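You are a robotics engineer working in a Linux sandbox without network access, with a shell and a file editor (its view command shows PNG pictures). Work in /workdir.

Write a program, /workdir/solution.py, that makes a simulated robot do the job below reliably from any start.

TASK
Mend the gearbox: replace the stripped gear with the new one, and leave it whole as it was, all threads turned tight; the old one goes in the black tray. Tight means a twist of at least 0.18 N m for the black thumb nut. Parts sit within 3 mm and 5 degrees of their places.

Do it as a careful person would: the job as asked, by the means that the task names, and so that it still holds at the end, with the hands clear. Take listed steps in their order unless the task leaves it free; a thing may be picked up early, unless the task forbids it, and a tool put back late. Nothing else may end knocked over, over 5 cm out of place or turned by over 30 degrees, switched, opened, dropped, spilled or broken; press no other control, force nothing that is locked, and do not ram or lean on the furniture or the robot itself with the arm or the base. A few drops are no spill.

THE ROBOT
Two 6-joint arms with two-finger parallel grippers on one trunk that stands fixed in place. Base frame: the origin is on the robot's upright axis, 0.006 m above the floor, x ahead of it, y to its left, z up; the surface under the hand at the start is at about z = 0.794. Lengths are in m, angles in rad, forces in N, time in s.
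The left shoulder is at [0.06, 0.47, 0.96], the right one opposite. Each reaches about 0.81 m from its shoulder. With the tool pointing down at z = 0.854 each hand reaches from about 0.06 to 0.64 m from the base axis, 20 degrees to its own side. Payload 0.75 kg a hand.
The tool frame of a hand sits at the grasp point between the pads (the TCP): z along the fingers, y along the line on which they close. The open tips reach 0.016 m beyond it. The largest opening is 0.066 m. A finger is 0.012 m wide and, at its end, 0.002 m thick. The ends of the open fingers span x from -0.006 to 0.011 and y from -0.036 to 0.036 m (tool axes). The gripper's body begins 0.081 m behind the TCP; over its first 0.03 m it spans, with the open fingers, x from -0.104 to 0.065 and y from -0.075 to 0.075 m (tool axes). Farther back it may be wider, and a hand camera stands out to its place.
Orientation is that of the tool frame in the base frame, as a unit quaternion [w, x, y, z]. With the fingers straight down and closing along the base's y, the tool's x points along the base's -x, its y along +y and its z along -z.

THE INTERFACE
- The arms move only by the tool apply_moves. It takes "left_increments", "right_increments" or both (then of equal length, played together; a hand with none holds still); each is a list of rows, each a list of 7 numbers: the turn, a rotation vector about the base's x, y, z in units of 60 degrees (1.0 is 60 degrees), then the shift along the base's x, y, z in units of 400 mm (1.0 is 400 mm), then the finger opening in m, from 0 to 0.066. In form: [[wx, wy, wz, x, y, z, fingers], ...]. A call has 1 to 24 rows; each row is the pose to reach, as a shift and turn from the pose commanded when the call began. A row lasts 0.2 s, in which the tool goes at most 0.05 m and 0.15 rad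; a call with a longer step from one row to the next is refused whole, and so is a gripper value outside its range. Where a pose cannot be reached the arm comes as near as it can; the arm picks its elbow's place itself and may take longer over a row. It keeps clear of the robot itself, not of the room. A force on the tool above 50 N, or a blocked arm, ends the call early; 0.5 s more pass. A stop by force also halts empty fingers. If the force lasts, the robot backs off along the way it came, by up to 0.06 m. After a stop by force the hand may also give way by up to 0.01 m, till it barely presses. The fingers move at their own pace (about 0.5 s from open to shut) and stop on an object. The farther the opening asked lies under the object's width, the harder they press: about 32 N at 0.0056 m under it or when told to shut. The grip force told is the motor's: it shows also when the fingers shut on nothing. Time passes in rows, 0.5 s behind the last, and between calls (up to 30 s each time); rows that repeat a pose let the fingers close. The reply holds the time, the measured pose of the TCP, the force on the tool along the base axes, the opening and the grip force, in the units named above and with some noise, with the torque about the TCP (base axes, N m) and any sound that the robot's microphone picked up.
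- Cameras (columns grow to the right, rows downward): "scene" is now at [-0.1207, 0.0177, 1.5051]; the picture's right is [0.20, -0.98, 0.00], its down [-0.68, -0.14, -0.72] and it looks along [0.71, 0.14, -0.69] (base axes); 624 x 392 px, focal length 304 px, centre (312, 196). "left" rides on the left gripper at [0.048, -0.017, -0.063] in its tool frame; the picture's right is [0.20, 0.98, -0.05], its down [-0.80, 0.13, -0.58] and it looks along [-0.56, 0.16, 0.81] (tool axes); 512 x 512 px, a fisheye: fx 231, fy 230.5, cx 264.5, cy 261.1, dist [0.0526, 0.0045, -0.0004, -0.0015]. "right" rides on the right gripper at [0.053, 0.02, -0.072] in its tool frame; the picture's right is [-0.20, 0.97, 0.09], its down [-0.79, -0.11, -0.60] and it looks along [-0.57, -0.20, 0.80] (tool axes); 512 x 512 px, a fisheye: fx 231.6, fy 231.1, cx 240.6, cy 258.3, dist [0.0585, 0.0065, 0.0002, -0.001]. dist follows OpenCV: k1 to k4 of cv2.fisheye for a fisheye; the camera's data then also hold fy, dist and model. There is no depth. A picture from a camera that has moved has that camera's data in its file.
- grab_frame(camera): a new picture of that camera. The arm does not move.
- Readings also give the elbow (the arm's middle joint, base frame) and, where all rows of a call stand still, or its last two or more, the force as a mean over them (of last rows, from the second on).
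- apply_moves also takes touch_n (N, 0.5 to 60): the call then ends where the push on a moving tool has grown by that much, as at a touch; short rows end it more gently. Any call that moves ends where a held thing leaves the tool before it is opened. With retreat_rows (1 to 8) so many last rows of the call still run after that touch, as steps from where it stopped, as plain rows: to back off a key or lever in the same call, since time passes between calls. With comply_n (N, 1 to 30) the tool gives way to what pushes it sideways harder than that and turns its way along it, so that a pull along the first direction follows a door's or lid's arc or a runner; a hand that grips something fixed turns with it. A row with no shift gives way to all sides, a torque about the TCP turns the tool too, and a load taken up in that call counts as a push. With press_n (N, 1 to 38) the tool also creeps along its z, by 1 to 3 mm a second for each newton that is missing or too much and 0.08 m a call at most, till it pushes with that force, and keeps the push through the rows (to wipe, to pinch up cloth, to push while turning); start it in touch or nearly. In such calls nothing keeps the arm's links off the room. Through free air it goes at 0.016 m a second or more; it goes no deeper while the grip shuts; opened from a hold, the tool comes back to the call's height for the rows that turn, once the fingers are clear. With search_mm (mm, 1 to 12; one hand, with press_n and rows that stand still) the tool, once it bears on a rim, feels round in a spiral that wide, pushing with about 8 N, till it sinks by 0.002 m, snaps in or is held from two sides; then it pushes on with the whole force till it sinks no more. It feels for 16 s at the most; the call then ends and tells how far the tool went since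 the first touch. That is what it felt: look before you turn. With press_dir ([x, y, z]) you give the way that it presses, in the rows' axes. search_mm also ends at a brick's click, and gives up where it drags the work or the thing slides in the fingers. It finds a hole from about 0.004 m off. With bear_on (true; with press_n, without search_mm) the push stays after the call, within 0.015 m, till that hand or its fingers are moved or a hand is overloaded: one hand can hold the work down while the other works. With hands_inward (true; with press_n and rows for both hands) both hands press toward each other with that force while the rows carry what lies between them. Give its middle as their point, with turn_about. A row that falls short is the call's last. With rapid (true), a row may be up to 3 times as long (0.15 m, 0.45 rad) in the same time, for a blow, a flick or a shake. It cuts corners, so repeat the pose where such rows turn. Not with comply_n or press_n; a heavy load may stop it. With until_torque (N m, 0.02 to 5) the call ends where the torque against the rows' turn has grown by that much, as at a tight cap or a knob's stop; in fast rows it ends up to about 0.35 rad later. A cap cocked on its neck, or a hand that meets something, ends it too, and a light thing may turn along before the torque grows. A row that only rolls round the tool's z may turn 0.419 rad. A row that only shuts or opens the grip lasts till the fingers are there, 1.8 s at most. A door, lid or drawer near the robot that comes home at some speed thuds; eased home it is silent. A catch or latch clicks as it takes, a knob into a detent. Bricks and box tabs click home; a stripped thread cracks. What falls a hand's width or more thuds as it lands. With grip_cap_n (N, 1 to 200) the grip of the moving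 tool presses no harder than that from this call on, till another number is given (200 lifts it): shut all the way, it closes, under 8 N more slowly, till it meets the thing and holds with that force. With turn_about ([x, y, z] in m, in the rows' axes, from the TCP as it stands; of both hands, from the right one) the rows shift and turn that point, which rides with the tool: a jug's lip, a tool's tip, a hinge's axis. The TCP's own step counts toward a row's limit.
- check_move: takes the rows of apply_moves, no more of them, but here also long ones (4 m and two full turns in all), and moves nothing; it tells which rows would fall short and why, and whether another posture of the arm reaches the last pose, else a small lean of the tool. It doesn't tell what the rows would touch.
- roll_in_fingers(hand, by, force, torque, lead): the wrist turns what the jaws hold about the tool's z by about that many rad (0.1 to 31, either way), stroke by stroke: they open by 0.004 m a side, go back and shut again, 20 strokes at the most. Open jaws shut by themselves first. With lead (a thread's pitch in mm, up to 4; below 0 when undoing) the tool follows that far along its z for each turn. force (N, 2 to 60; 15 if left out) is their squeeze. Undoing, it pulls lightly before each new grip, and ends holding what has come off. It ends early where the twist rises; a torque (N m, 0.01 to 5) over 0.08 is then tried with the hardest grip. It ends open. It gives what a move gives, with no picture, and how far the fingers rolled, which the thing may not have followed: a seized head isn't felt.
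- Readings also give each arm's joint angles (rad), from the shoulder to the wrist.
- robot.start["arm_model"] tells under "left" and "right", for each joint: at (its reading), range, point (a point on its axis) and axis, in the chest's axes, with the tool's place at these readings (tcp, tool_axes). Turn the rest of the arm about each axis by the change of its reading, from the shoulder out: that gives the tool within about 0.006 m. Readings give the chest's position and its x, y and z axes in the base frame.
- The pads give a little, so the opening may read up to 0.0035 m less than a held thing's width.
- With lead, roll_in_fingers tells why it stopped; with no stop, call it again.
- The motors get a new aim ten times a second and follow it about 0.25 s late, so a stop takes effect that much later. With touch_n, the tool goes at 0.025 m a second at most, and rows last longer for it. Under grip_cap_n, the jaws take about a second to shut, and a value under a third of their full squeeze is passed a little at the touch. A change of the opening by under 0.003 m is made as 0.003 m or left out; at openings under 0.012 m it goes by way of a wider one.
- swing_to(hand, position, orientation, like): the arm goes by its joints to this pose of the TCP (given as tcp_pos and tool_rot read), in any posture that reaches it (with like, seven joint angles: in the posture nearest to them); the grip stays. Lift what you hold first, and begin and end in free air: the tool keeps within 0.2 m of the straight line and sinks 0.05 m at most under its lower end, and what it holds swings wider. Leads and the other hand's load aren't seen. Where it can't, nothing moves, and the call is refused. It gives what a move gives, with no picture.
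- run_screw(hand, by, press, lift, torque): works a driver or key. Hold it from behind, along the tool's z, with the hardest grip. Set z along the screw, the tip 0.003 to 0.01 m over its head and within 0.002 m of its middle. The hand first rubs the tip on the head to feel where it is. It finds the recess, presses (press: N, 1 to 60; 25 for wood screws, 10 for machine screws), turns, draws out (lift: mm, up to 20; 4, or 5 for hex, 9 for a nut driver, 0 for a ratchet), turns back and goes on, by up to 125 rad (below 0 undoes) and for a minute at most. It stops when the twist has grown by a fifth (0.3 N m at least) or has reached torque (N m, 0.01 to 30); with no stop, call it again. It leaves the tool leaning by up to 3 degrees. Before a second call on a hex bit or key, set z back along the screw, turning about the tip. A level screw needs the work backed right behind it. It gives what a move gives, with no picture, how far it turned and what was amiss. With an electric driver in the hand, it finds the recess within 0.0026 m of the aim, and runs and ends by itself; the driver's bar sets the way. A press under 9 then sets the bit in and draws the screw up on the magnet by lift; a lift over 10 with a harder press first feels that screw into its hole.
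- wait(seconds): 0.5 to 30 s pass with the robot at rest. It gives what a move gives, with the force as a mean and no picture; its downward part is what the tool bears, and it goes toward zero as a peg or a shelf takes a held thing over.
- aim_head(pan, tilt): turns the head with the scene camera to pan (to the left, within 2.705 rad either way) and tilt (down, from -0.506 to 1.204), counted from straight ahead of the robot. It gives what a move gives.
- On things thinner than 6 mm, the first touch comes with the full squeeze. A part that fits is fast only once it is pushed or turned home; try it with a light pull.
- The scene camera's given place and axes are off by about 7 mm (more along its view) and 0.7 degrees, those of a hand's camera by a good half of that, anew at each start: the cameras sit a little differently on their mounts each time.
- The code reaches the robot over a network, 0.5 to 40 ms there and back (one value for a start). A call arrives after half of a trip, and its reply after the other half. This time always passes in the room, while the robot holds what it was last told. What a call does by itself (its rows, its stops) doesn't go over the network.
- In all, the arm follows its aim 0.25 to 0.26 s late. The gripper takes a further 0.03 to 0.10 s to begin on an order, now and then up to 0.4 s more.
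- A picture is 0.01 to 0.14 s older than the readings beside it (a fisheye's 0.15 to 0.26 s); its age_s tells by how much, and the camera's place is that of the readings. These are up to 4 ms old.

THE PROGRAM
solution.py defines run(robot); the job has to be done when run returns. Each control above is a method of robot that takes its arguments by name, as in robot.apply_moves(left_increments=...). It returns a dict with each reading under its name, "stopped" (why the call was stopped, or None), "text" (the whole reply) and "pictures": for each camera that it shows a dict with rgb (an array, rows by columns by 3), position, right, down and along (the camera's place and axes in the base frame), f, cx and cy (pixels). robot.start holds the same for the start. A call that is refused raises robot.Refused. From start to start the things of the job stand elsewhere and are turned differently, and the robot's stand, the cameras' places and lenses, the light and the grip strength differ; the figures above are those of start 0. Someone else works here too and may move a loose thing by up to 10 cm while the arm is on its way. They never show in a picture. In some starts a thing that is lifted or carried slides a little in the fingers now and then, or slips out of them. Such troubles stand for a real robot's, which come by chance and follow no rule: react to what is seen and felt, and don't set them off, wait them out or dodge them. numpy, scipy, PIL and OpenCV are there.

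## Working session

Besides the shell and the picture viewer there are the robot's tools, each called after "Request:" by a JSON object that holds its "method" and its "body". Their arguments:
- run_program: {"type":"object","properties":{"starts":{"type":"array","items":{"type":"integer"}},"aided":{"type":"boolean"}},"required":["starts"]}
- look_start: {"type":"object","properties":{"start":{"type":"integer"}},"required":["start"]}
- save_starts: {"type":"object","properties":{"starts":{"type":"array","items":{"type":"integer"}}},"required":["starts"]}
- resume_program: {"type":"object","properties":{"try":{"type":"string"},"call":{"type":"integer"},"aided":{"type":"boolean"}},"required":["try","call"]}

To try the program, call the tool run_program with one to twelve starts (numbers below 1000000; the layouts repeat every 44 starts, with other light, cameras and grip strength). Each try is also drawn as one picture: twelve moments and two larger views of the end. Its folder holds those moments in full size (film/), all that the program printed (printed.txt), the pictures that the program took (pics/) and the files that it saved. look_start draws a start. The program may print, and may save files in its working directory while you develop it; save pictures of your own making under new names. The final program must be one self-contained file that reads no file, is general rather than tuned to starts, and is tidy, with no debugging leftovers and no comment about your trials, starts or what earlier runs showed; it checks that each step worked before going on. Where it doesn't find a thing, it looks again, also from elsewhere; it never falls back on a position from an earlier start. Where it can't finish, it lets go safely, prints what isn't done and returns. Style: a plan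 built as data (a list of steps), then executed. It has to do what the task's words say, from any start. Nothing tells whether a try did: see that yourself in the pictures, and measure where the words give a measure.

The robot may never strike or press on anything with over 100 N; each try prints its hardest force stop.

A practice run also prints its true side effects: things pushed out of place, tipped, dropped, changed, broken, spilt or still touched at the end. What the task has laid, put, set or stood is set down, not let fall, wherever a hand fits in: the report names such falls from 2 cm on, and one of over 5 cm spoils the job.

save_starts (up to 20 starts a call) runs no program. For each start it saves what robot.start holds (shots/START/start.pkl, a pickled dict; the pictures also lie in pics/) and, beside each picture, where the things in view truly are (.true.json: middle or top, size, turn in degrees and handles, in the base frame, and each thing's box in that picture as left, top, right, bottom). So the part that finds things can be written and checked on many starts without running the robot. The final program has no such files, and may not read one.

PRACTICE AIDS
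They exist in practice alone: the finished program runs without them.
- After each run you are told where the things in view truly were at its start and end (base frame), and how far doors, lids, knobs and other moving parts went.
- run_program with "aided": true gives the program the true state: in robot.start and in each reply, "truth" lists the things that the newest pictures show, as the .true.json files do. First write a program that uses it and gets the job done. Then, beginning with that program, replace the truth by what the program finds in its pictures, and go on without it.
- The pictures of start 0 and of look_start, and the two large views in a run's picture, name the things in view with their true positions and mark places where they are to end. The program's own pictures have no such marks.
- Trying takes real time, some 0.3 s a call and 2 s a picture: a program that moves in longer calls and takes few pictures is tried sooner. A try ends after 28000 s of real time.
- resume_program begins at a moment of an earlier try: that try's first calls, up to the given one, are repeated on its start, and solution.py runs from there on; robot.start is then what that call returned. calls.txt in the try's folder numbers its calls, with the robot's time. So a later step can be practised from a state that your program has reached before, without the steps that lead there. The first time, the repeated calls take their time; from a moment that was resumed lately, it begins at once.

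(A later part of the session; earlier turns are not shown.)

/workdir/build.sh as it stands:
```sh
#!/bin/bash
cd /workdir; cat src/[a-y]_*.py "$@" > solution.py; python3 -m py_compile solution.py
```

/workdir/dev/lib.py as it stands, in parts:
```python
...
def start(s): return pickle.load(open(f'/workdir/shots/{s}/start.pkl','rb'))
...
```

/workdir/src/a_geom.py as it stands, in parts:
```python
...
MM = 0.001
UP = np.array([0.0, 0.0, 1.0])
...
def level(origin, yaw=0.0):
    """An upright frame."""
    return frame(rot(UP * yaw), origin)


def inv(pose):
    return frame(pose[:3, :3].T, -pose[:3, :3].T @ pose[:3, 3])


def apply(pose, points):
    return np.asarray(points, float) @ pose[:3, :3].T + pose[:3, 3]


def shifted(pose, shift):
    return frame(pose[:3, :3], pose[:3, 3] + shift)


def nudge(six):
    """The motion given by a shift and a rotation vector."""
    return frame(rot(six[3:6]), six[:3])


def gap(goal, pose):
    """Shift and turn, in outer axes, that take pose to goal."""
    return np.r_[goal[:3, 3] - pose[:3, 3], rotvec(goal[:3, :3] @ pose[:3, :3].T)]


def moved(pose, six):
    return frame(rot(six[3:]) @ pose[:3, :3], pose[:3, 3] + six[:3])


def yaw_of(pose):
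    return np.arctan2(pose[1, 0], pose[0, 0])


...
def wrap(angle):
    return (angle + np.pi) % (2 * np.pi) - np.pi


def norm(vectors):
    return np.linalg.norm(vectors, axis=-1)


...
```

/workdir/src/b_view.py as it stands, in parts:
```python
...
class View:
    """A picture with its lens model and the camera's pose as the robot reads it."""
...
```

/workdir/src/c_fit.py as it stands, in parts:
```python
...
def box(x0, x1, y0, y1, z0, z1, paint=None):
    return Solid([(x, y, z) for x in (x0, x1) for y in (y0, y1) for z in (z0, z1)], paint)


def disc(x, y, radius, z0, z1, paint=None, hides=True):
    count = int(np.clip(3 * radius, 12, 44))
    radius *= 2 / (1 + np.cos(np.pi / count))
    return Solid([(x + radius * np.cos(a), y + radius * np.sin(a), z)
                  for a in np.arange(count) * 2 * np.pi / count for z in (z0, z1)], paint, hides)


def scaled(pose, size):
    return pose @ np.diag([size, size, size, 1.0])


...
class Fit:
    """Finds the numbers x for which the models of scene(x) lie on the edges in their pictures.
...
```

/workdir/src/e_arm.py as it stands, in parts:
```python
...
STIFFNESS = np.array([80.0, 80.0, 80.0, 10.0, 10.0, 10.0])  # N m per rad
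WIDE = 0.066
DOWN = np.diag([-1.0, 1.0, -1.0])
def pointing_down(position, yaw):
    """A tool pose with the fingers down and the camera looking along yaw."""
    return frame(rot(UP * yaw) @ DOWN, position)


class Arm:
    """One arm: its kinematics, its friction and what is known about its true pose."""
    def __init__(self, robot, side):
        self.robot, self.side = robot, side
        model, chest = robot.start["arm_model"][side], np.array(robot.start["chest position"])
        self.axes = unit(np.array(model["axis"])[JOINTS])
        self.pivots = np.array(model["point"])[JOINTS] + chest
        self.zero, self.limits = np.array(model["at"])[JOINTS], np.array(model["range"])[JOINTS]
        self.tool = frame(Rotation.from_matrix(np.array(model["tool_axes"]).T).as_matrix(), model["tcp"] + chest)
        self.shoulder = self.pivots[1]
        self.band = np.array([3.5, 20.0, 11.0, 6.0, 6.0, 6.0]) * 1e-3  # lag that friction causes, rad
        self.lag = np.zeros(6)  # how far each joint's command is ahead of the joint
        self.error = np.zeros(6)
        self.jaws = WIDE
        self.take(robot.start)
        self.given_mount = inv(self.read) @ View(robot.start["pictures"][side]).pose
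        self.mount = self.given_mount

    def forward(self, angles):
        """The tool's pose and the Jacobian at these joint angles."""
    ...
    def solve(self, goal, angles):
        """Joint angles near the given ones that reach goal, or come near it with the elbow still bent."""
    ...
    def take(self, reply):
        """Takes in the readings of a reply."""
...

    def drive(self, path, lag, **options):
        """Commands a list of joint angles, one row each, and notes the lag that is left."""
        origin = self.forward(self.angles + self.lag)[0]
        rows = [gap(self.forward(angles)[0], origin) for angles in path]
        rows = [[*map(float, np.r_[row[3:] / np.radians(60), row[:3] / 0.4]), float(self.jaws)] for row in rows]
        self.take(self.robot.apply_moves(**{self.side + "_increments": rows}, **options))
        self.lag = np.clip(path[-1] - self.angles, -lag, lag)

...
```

```bash
cd /workdir && sed -i 's/for s in(2,35,39)/for s in(35,)/; s/pics,st=/pics,st,_=/; s/runs\/006/runs\/007/' /tmp/b.py && python3 /tmp/b.py; python3 -c "
import pickle,numpy as np
np.set_printoptions(precision=1,suppress=True,linewidth=400)
_,_,S=pickle.load(open('runs/007_start35/log.pkl','rb'))
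for j,o in S:
    print(j,' '.join(f'{c*1000:.1f}:{d[j]*1000:.1f}' for c,d,r in o))
"
```

```text
[-5.4 -5.3  2.5] [-3.3 -0.   0.3] 271 0.88
[-4.4 -4.4  2.5] [-3.6  0.5  0.1] 279 0.99
[-4.6 -4.9  2.7] [-3.4  1.   0.4] 270 0.8
[-5.4 -5.3  2.5] [-3.2  0.4 -0.2] 255 0.93
[-6.4 -5.8  2.7] [-2.7 -0.2  1.5] 201 0.88
[-8.1 -5.9  1.4] [-2.8 -0.5  1.4] 180 0.81
[-11.2  -5.3   1.7] [-2.8 -0.7  1.4] 162 0.8
[-2.1 -4.4  4.2] [-2.8  0.4  0.7] 174 0.81
[-8.4  3.1 -0.3] [-5.   0.4 -1.3] 200 0.89
[-4.7 -4.3  4.7] [-3.3 -0.4  0.9] 287 0.87
[-1.8 -1.3  6.8] [-3.1 -0.3  1.5] 288 0.87
[-7.6 -4.3 -1.5] [-2.9  0.1  0.2] 237 0.94
[-3.1 -5.6  4.7] [-2.9 -0.7  1.5] 231 0.82
[-5.6 -5.   2.5] [-3.2 -0.   0.2] 253 0.84
35 left 14 mean [-5.6 -4.2  2.6 -3.2  0.   0.6] std [2.5 2.3 2.  0.6 0.5 0.8] | offsets [-0.3 -0.6  0.3  2.  -2.4 -0.2] [-5.5  3.7 -1.9] res [1.6 2.1 0.9 0.6 0.5 0.6]
[ 4.7 -1.9 -0.2] [-5.  -4.1  4.4] 315 0.98
[ 5.4 -3.3 -2.2] [-3.9 -2.8  3.9] 239 0.82
[ 4.4 -2.1  0.2] [-5.1 -4.3  3.7] 257 0.82
[ 2.5 -1.9 -0.7] [-5.  -3.9  2.7] 258 0.97
[ 5.7 -1.8  0.6] [-5.2 -4.2  5.8] 280 0.97
[ 6.2 -1.9  2. ] [-5.3 -4.2  5.9] 223 0.97
[ 6.1 -3.8  3.5] [-5.2 -4.   5.8] 194 0.97
[ 6.2  1.2 -2.6] [-4.6 -5.8  4.3] 181 0.9
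[ 5.5 -3.7 -0.4] [-5.3 -2.2  5.2] 155 0.88
[ 3.1  0.4 -2.1] [-5.5 -4.7  5.5] 308 0.94
[-2.4  4.3 -3.9] [-5.7 -5.1  6.2] 292 0.86
[ 2.3 -3.  -6.3] [-4.7 -3.9  5.4] 268 0.88
[6.3 2.6 7. ] [-5.6 -4.3  3.8] 246 0.96
[ 4.8 -1.8 -0.5] [-5.  -4.1  4.3] 302 0.97
35 right 14 mean [ 4.3 -1.2 -0.4 -5.1 -4.1  4.8] std [2.3 2.3 3.1 0.4 0.8 1. ] | offsets [ 1.3  0.9 -0.8 -6.   2.1 -2.6] [-0.1  6.1  2.7] res [1.2 0.8 0.9 0.4 0.5 0.2]
4 1.5:3.5 3.0:3.3 4.5:3.3 6.0:0.9 7.5:0.9 9.0:2.0 10.5:2.2 12.0:2.2 13.5:6.2 15.0:6.5 16.5:6.7 18.0:7.0 19.5:7.0 21.0:7.0 19.5:7.0 18.0:7.0 16.5:7.0 15.0:7.0 13.5:7.0 12.0:7.0 10.5:10.2 9.0:8.6 7.5:8.8 6.0:8.8 4.5:0.1 3.0:1.0 1.5:0.2 0.0:0.2 1.5:0.2 3.0:0.7 4.5:0.5 6.0:0.5 7.5:-1.3 9.0:7.0 10.5:7.0 12.0:7.1 13.5:7.1 15.0:6.7 16.5:6.9 18.0:9.9 19.5:9.9 21.0:9.8 27.0:10.3 33.0:22.1 33.5:22.2 33.9:22.2 34.4:22.2 34.8:22.2
3 1.5:0.0 3.0:-0.0 4.5:-0.0 6.0:5.1 7.5:5.1 9.0:5.1 10.5:5.1 12.0:5.1 13.5:5.1 15.0:12.1 16.5:12.1 18.0:12.1 19.5:12.2 21.0:12.2 19.5:12.2 18.0:12.2 16.5:12.2 15.0:12.2 13.5:12.2 12.0:12.2 10.5:12.2 9.0:12.2 7.5:12.2 6.0:3.4 4.5:3.4 3.0:3.4 1.5:2.7 0.0:2.7 1.5:2.7 3.0:3.4 4.5:3.4 6.0:3.4 7.5:3.4 9.0:3.4 10.5:3.4 12.0:3.4 13.5:3.4 15.0:16.1 16.5:16.1 18.0:16.1 19.5:16.0 21.0:16.1 27.0:26.4 33.0:28.2 33.5:28.2 33.9:28.2 34.4:28.2 34.8:28.2
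0 1.0:0.3 2.0:0.8 3.0:0.8 4.0:3.6 5.0:3.6 6.0:5.0 7.0:5.0 8.0:8.0 9.0:9.6 10.0:9.6 11.0:11.2 12.0:12.2 11.0:12.3 10.0:12.3 9.0:12.4 8.0:12.4 7.0:12.0 6.0:8.6 5.0:8.2 4.0:8.2 3.0:5.2 2.0:5.0 1.0:5.0 0.0:3.4 1.0:3.4 2.0:3.4 3.0:3.4 4.0:3.4 5.0:3.3 6.0:3.3 7.0:6.7 8.0:7.0 9.0:8.9 10.0:9.5 11.0:10.0 12.0:10.7 16.0:14.0 20.0:17.6 20.3:18.5 20.6:20.1 20.9:20.1 21.2:20.1
2 4.0:2.6 8.0:6.9 12.0:13.1 16.0:13.8 20.0:18.3 24.0:22.0 28.0:30.5 32.0:34.1 36.0:34.2 40.0:40.9 44.0:40.6 48.0:42.3 44.0:42.3 40.0:42.4 36.0:42.3 32.0:42.3 28.0:39.9 24.0:30.8 20.0:30.5 16.0:29.5 12.0:18.3 8.0:17.9 4.0:16.7 0.0:10.2 4.0:12.1 8.0:13.3 12.0:21.3 16.0:20.7 20.0:21.7 24.0:24.8 28.0:37.3 32.0:37.3 36.0:37.1 40.0:39.6 44.0:42.8 48.0:46.7 64.0:56.7 80.0:79.7 81.2:81.3 82.4:81.3 83.6:81.3 84.8:88.3
1 5.0:0.8 10.0:2.0 15.0:8.8 20.0:12.7 25.0:15.1 30.0:23.6 35.0:23.9 40.0:35.2 45.0:36.0 50.0:39.5 55.0:51.7 60.0:52.5 65.0:57.9 60.0:58.2 55.0:57.7 50.0:57.3 45.0:58.1 40.0:57.6 35.0:58.0 30.0:58.0 25.0:57.8 20.0:58.1 15.0:48.0 10.0:49.0 5.0:43.8 -0.0:43.8 5.0:43.4 10.0:43.3 15.0:44.0 20.0:43.7 25.0:44.4 30.0:44.0 35.0:43.8 40.0:43.2 45.0:43.1 50.0:44.1 55.0:46.1 60.0:49.8 65.0:49.3 85.0:72.8 105.0:95.1 106.5:95.0 108.0:95.0 109.5:94.7 111.0:106.0
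```

```bash
cd /workdir && python3 - <<'E'
s=open('src/e_arm.py').read()
a=s.index("    def drive(self")
s=s[:a]+'''    @property
    def pose(self):
        """The best knowledge of the tool's true pose."""
        return moved(self.read, self.error)

    def follow(self, path, **options):
        """Commands a list of joint angles, in as many rows and calls as that takes."""
        last, rows = self.angles + self.lag, []
        origin = self.forward(last)[0]
        for angles in path:
            six = gap(self.forward(angles)[0], self.forward(last)[0])
            count = int(max(norm(six[:3]) / 0.044, norm(six[3:]) / 0.135)) + 1
            rows += [self.forward(last + (angles - last) * k / count)[0] for k in range(1, count + 1)]
            last = angles
        for first in range(0, len(rows), 24):
            steps = [gap(row, origin) for row in rows[first:first + 24]]
            steps = [np.r_[step[3:] / np.radians(60), step[:3] / 0.4, self.jaws].tolist() for step in steps]
            self.take(self.robot.apply_moves(**{self.side + "_increments": steps}, **options))
            origin = rows[first + len(steps) - 1]
        self.lag = last - self.angles

    def relax(self):
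        """In free air, a lag beyond friction is an error in the reckoned command: drop it."""
        self.lag = np.clip(self.lag, -self.band, self.band)

    def go(self, *goals, pace=0.03):
        """Moves through free air along straight lines, leading each joint by its friction."""
        angles, lag, origin, path = self.angles, self.lag, self.read, []
        for goal in goals:
            goal = moved(goal, -self.error)
            six = gap(goal, origin)
            count = int(max(norm(six[:3]) / pace, norm(six[3:]) / 0.12)) + 1
            for k in range(1, count + 1):
                ahead = self.solve(moved(origin, six * k / count), angles)
                lag = np.clip(lag + 4 * (ahead - angles) * self.band / JUMP, -self.band, self.band)
                angles = ahead
                path.append(angles + lag)
            origin = goal
        self.follow(path)
        self.relax()

    def trim(self, goal, tolerance, point=(0, 0, 0), landing=0.0):
        """Brings a point of the tool over its goal with the wrist alone, which has the least friction."""
        for _ in range(12):
            lever = self.pose[:3, :3] @ point
            slopes = self.jacobian[:3] + np.cross(self.jacobian[3:].T, lever).T
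            miss = apply(goal, point) - apply(self.pose, point)
            if landing:
                miss -= slopes[:, 1] * miss[2] / slopes[2, 1]
            note("trim", miss * 1000, self.lag * 1000)
            if norm(miss[:2]) < tolerance:
                return True
            need = np.zeros(6)
            need[3:5] = np.linalg.solve(slopes[:2, 3:5], miss[:2])
            active = abs(need) * norm(slopes[:2].T) > 0.65 * tolerance
            self.lag = np.where(active & self.flicked, 0.3 * need, self.lag)
            end = self.angles + np.where(active, need, self.lag)
            away = end - active * 0.025
            self.follow([away, away, end, end])
            self.flicked = active
        return False

    def reach(self, goal, tolerance=0.6 * MM, height=1.2 * MM, **trim):
        """Moves to goal and corrects what friction leaves."""
        for _ in range(6):
            self.go(goal, pace=0.012)
            miss = gap(goal, self.pose)
            note("reach", miss * 1000, self.lag * 1000)
            if abs(miss[2]) < height and norm(miss[:2]) < 2.5 * MM:
                break
        return self.trim(goal, tolerance, **trim)

    def grip(self, opening, force=200):
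        self.jaws = opening
        self.follow([self.angles + self.lag] * 4, grip_cap_n=force)

    def look(self):
        """A picture of the hand's camera, taken once the arm is at rest."""
        self.take(self.robot.wait(seconds=0.5))
        return View(self.robot.grab_frame(camera=self.side)["pictures"][self.side])

    def fingers(self):
        return fingers(self.mount, self.opening)

    def calibrate(self, view):
        """Finds where the camera truly sits from the fingers' outlines in all such views so far."""
        self.finger_views.append((view, self.opening))
        fit = Fit(lambda x: [(v, fingers(moved(self.given_mount, x), opening), 2) for v, opening in self.finger_views],
                  [4 * MM] * 3 + [0.005] * 3, (45, 30, 16, 8, 4, 2, 2))
        self.mount = moved(self.given_mount, fit.x)
        return fit


'''
s=s.replace('WIDE = 0.066','''JUMP = np.array([2.0, 7.0, 7.0, 7.0, 7.0, 7.0]) * 1e-3  # how far a joint slips once it breaks loose, rad
ELBOW_LEAST = 0.35
LEAN_FIRST = np.array([1, 1, 1, 0.02, 0.02, 0.02])
WIDE = 0.066''').replace("[3.5, 20.0, 11.0, 6.0, 6.0, 6.0]","[2.5, 20.0, 9.0, 4.0, 4.0, 4.0]").replace("        self.jaws = WIDE\n","        self.jaws = WIDE\n        self.finger_views = []\n")
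s=s.replace("        self.lag = last - self.angles\n","        self.lag = last - self.angles\n        self.flicked = np.zeros(6, bool)\n")
open('src/e_arm.py','w').write(s)
E
cat > dev/note.py <<'E'
import pickle
np.set_printoptions(precision=1,suppress=True,linewidth=200)
_LOG=[];_PICS=[]
def note(*a):
    with open('log.txt','a') as f: print(f'[{Spy.n}]',*a,file=f)
class Spy:
    n=0
    def __init__(s,r): s.r=r;s.start=r.start;s.Refused=r.Refused;s.last=r.start
    def __getattr__(s,k):
        def f(**a):
            r=getattr(s.r,k)(**a);Spy.n+=1
            if k=='grab_frame': _PICS.append((Spy.n,a['camera'],s.last,r))
            else:
                s.last=r;_LOG.append((Spy.n,k,a,r))
                ex=[l for l in r['text'].split('\n') if not l.startswith(('t:','left_','right_','chest','head ','left joints allow','right joints allow'))]
                if ex or r['stopped']: note('REPLY',k,r['stopped'],ex)
            return r
        return f
def dump(extra=None): pickle.dump((_LOG,_PICS,extra),open('log.pkl','wb'))
E
cat > dev/exp2.py <<'E'
def cover(a=-34,b=14,c=-16,d=18,L=76,W=29,t=5):
    return [box(-L,a,-W,W,52-t,52,'red'),box(b,L,-W,W,52-t,52,'red'),box(a,b,-W,c,52-t,52,'red'),box(a,b,d,W,52-t,52,'red')]
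NUT=[disc(0,0,12.5,4,14,'dark'),disc(0,0,3,13.99,14,'dark',False)];C=cover()
def run(robot):
    robot=Spy(robot)
    try: main(robot)
    finally: dump(robot.start)
def main(robot):
    T={t['name']:t for t in robot.start['truth'] if 'centre' in t}
    g=T['gearbox'];G=level((*g['centre'][:2],g['foot_top_z'][0]),np.radians(g['yaw']));k=(g['size'][0]+T['red gearbox cover']['size'][0])/.332
    A={s:Arm(robot,s) for s in('left','right')}
    for h,a in A.items():
        f=a.calibrate(View(robot.start['pictures'][h]));note(h,f.x*1000,f.support,f.share)
    a=A['left'];A['right'].go(pointing_down([0.22,-0.27,1.05],0))
    Gs=scaled(G,k);yaw=yaw_of(G)
    def at(x,y,z,w): return pointing_down(apply(Gs,np.array([x,y,z])*MM),yaw+w)
    nuts=[(-64,-19),(60,19)]
    def see():
        v=a.look();R=a.read
        def scene(x):
            B=inv(moved(R,x)@a.mount)@Gs
            return [(v,[(C,B)]+[(NUT,B@level((n[0]*MM,n[1]*MM,.0525))) for n in nuts]+a.fingers(),1+len(nuts))]
        f=Fit(scene,[.01]*3+[.08]*3,(25,16,10,6,3,2) if not a.error.any() else (6,3,2),a.error);a.error=f.x
        note('see',f.x*1000,f.support,f.share)
        note([(t['name'],t['centre'],t['yaw'],t['tilt']) for t in _PICS[-1][-1]['truth'] if t['name'] in('gearbox','black thumb nut','red gearbox cover')])
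    for n,park in zip(list(nuts),[(-100,90),(-55,100)]):
        a.go(at(*n,110,0.3));see()
        a.go(at(*n,90,0.3));see()
        a.jaws=.045
        a.reach(shifted(at(*n,52,0.3),UP*.019));see()
        a.grip(0,15);note('held',a.opening,a.reply['left_grip_force'],a.pose[:3,3]*1000);see()
        for i in range(2):
            r=robot.roll_in_fingers(hand='left',by=-31,force=25,lead=-2.5);a.take(r)
            note('rolled',r['t'],a.opening,a.pose[:3,3]*1000,a.angles);see()
            if r['left_grip_force']>3:break
        a.lag*=0;a.grip(0,15)
        a.go(shifted(a.pose,UP*.03));nuts.remove(n);see()
        w=yaw_of(a.pose)+np.pi-yaw
        a.go(at(*park,100,w),at(*park,30,w));see()
        a.reach(shifted(at(*park,0,w),UP*.019));a.grip(.045);see()
        a.jaws=WIDE;a.go(at(*park,110,w))
        for w in np.linspace(wrap(w-.7)+.7,.3,3)[1:]:a.go(at(*park,110,w))
    for w in(1.5,-1,0):
        a.go(at(-10,0,100,w));see()
    a.reach(at(-5,0,75,0));see();a.reach(shifted(at(-5,0,49,0),UP*.008));see()
    a.grip(0,20);note('held',a.opening);see()
    a.go(shifted(a.pose,UP*.02),pace=.01);a.look()
    a.go(shifted(a.pose,UP*.03),pace=.01);a.look()
    a.go(at(0,100,110,0),at(30,100,30,0));a.look()
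    a.go(at(30,100,16,0));a.grip(WIDE);a.go(at(30,100,110,0))
    for x,y,z,w,lean in[(0,0,90,0,0),(-20,0,75,0,0),(30,0,80,0,0),(0,0,90,1.57,0),(40,0,80,1.57,0),(-40,0,80,1.57,0),(20,-20,75,1.57,.5),(0,0,90,3.14,0),(40,0,80,3.14,0),(0,0,90,1,0),(0,0,90,-1.57,0),(30,0,80,-1.57,0),(-40,0,80,-1.57,0)]:
        a.go(at(x,y,z,w)@nudge([0,0,0,0,-lean,0]));a.look()
E
./build.sh dev/note.py dev/exp2.py
```

```text
(no output)
```

Request:
{"method": "run_program", "body": {"starts": [21], "aided": true}}

```text
start 21: the program ran to its end; ended at 370 s after 212 calls; force stops 7, the hardest at 66 N; side effects: the hand isn't clear of pusher cover; pusher nut0 was turned back after it was tightened; picture: runs/008_start21/film.png
truly, at the start (base frame, m): gearbox middle [0.374, 0.091, 0.82], turned -106.0 degrees; blue gear middle [0.39, 0.125, 0.813], turned -106.0 degrees; new gear middle [0.457, -0.097, 0.803], turned 78.0 degrees; green gear middle [0.375, 0.072, 0.827], turned -106.0 degrees; orange pusher rod middle [0.351, 0.041, 0.83], turned -106.0 degrees; red gearbox cover middle [0.374, 0.091, 0.839], turned -106.0 degrees; black thumb nut middle [0.373, 0.156, 0.85], turned -175.0 degrees; black thumb nut middle [0.376, 0.03, 0.849], turned 24.0 degrees; stripped gear middle [0.382, 0.098, 0.82], turned -106.0 degrees; black tray top [0.41, 0.282, 0.795], turned -18.0 degrees; white spares tray middle [0.459, -0.081, 0.796], turned -81.0 degrees; black tray middle [0.41, 0.282, 0.803], turned -18.0 degrees; dart magazine middle [0.701, -0.03, 0.805], turned -93.0 degrees
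truly, at the end (base frame, m): gearbox middle [0.455, 0.099, 0.82], turned -129.0 degrees; blue gear middle [0.482, 0.124, 0.813], turned -129.0 degrees; new gear middle [0.457, -0.097, 0.803], turned 78.0 degrees; green gear middle [0.449, 0.082, 0.827], turned -131.0 degrees; orange pusher rod middle [0.42, 0.069, 0.83], turned -128.0 degrees; red gearbox cover middle [0.455, 0.1, 0.839], turned -129.0 degrees; black thumb nut middle [0.48, 0.159, 0.852], turned 129.0 degrees; black thumb nut middle [0.433, 0.042, 0.849], turned -1.0 degrees; stripped gear middle [0.465, 0.103, 0.82], turned -124.0 degrees; black tray top [0.41, 0.282, 0.795], turned -18.0 degrees; black tray middle [0.41, 0.282, 0.803], turned -18.0 degrees; white spares tray middle [0.459, -0.081, 0.796], turned -81.0 degrees; dart magazine middle [0.701, -0.03, 0.805], turned -93.0 degrees; balance charger middle [0.733, 0.268, 0.808], turned -91.0 degrees; black banana plug middle [0.748, 0.229, 0.807], turned -1.0 degrees; red banana plug middle [0.762, 0.229, 0.807], turned -1.0 degrees
truly, parts that move: upper feed lip turns from 0 (shut) to 10 (open) degrees: -0 at the start, -0 to -0 on the way, -0 at the end; magazine follower slides from 0 (shut) to 68 (open) mm: -0 at the start, -0 to -0 on the way, -0 at the end; charge current dial turns from 0 (shut) to 250 (open) degrees: 34.9 at the start, 34.9 to 34.9 on the way, 34.9 at the end; charger start button slides from 0 (shut) to 2 (open) mm: -0 at the start, -0 to -0 on the way, -0 at the end
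```

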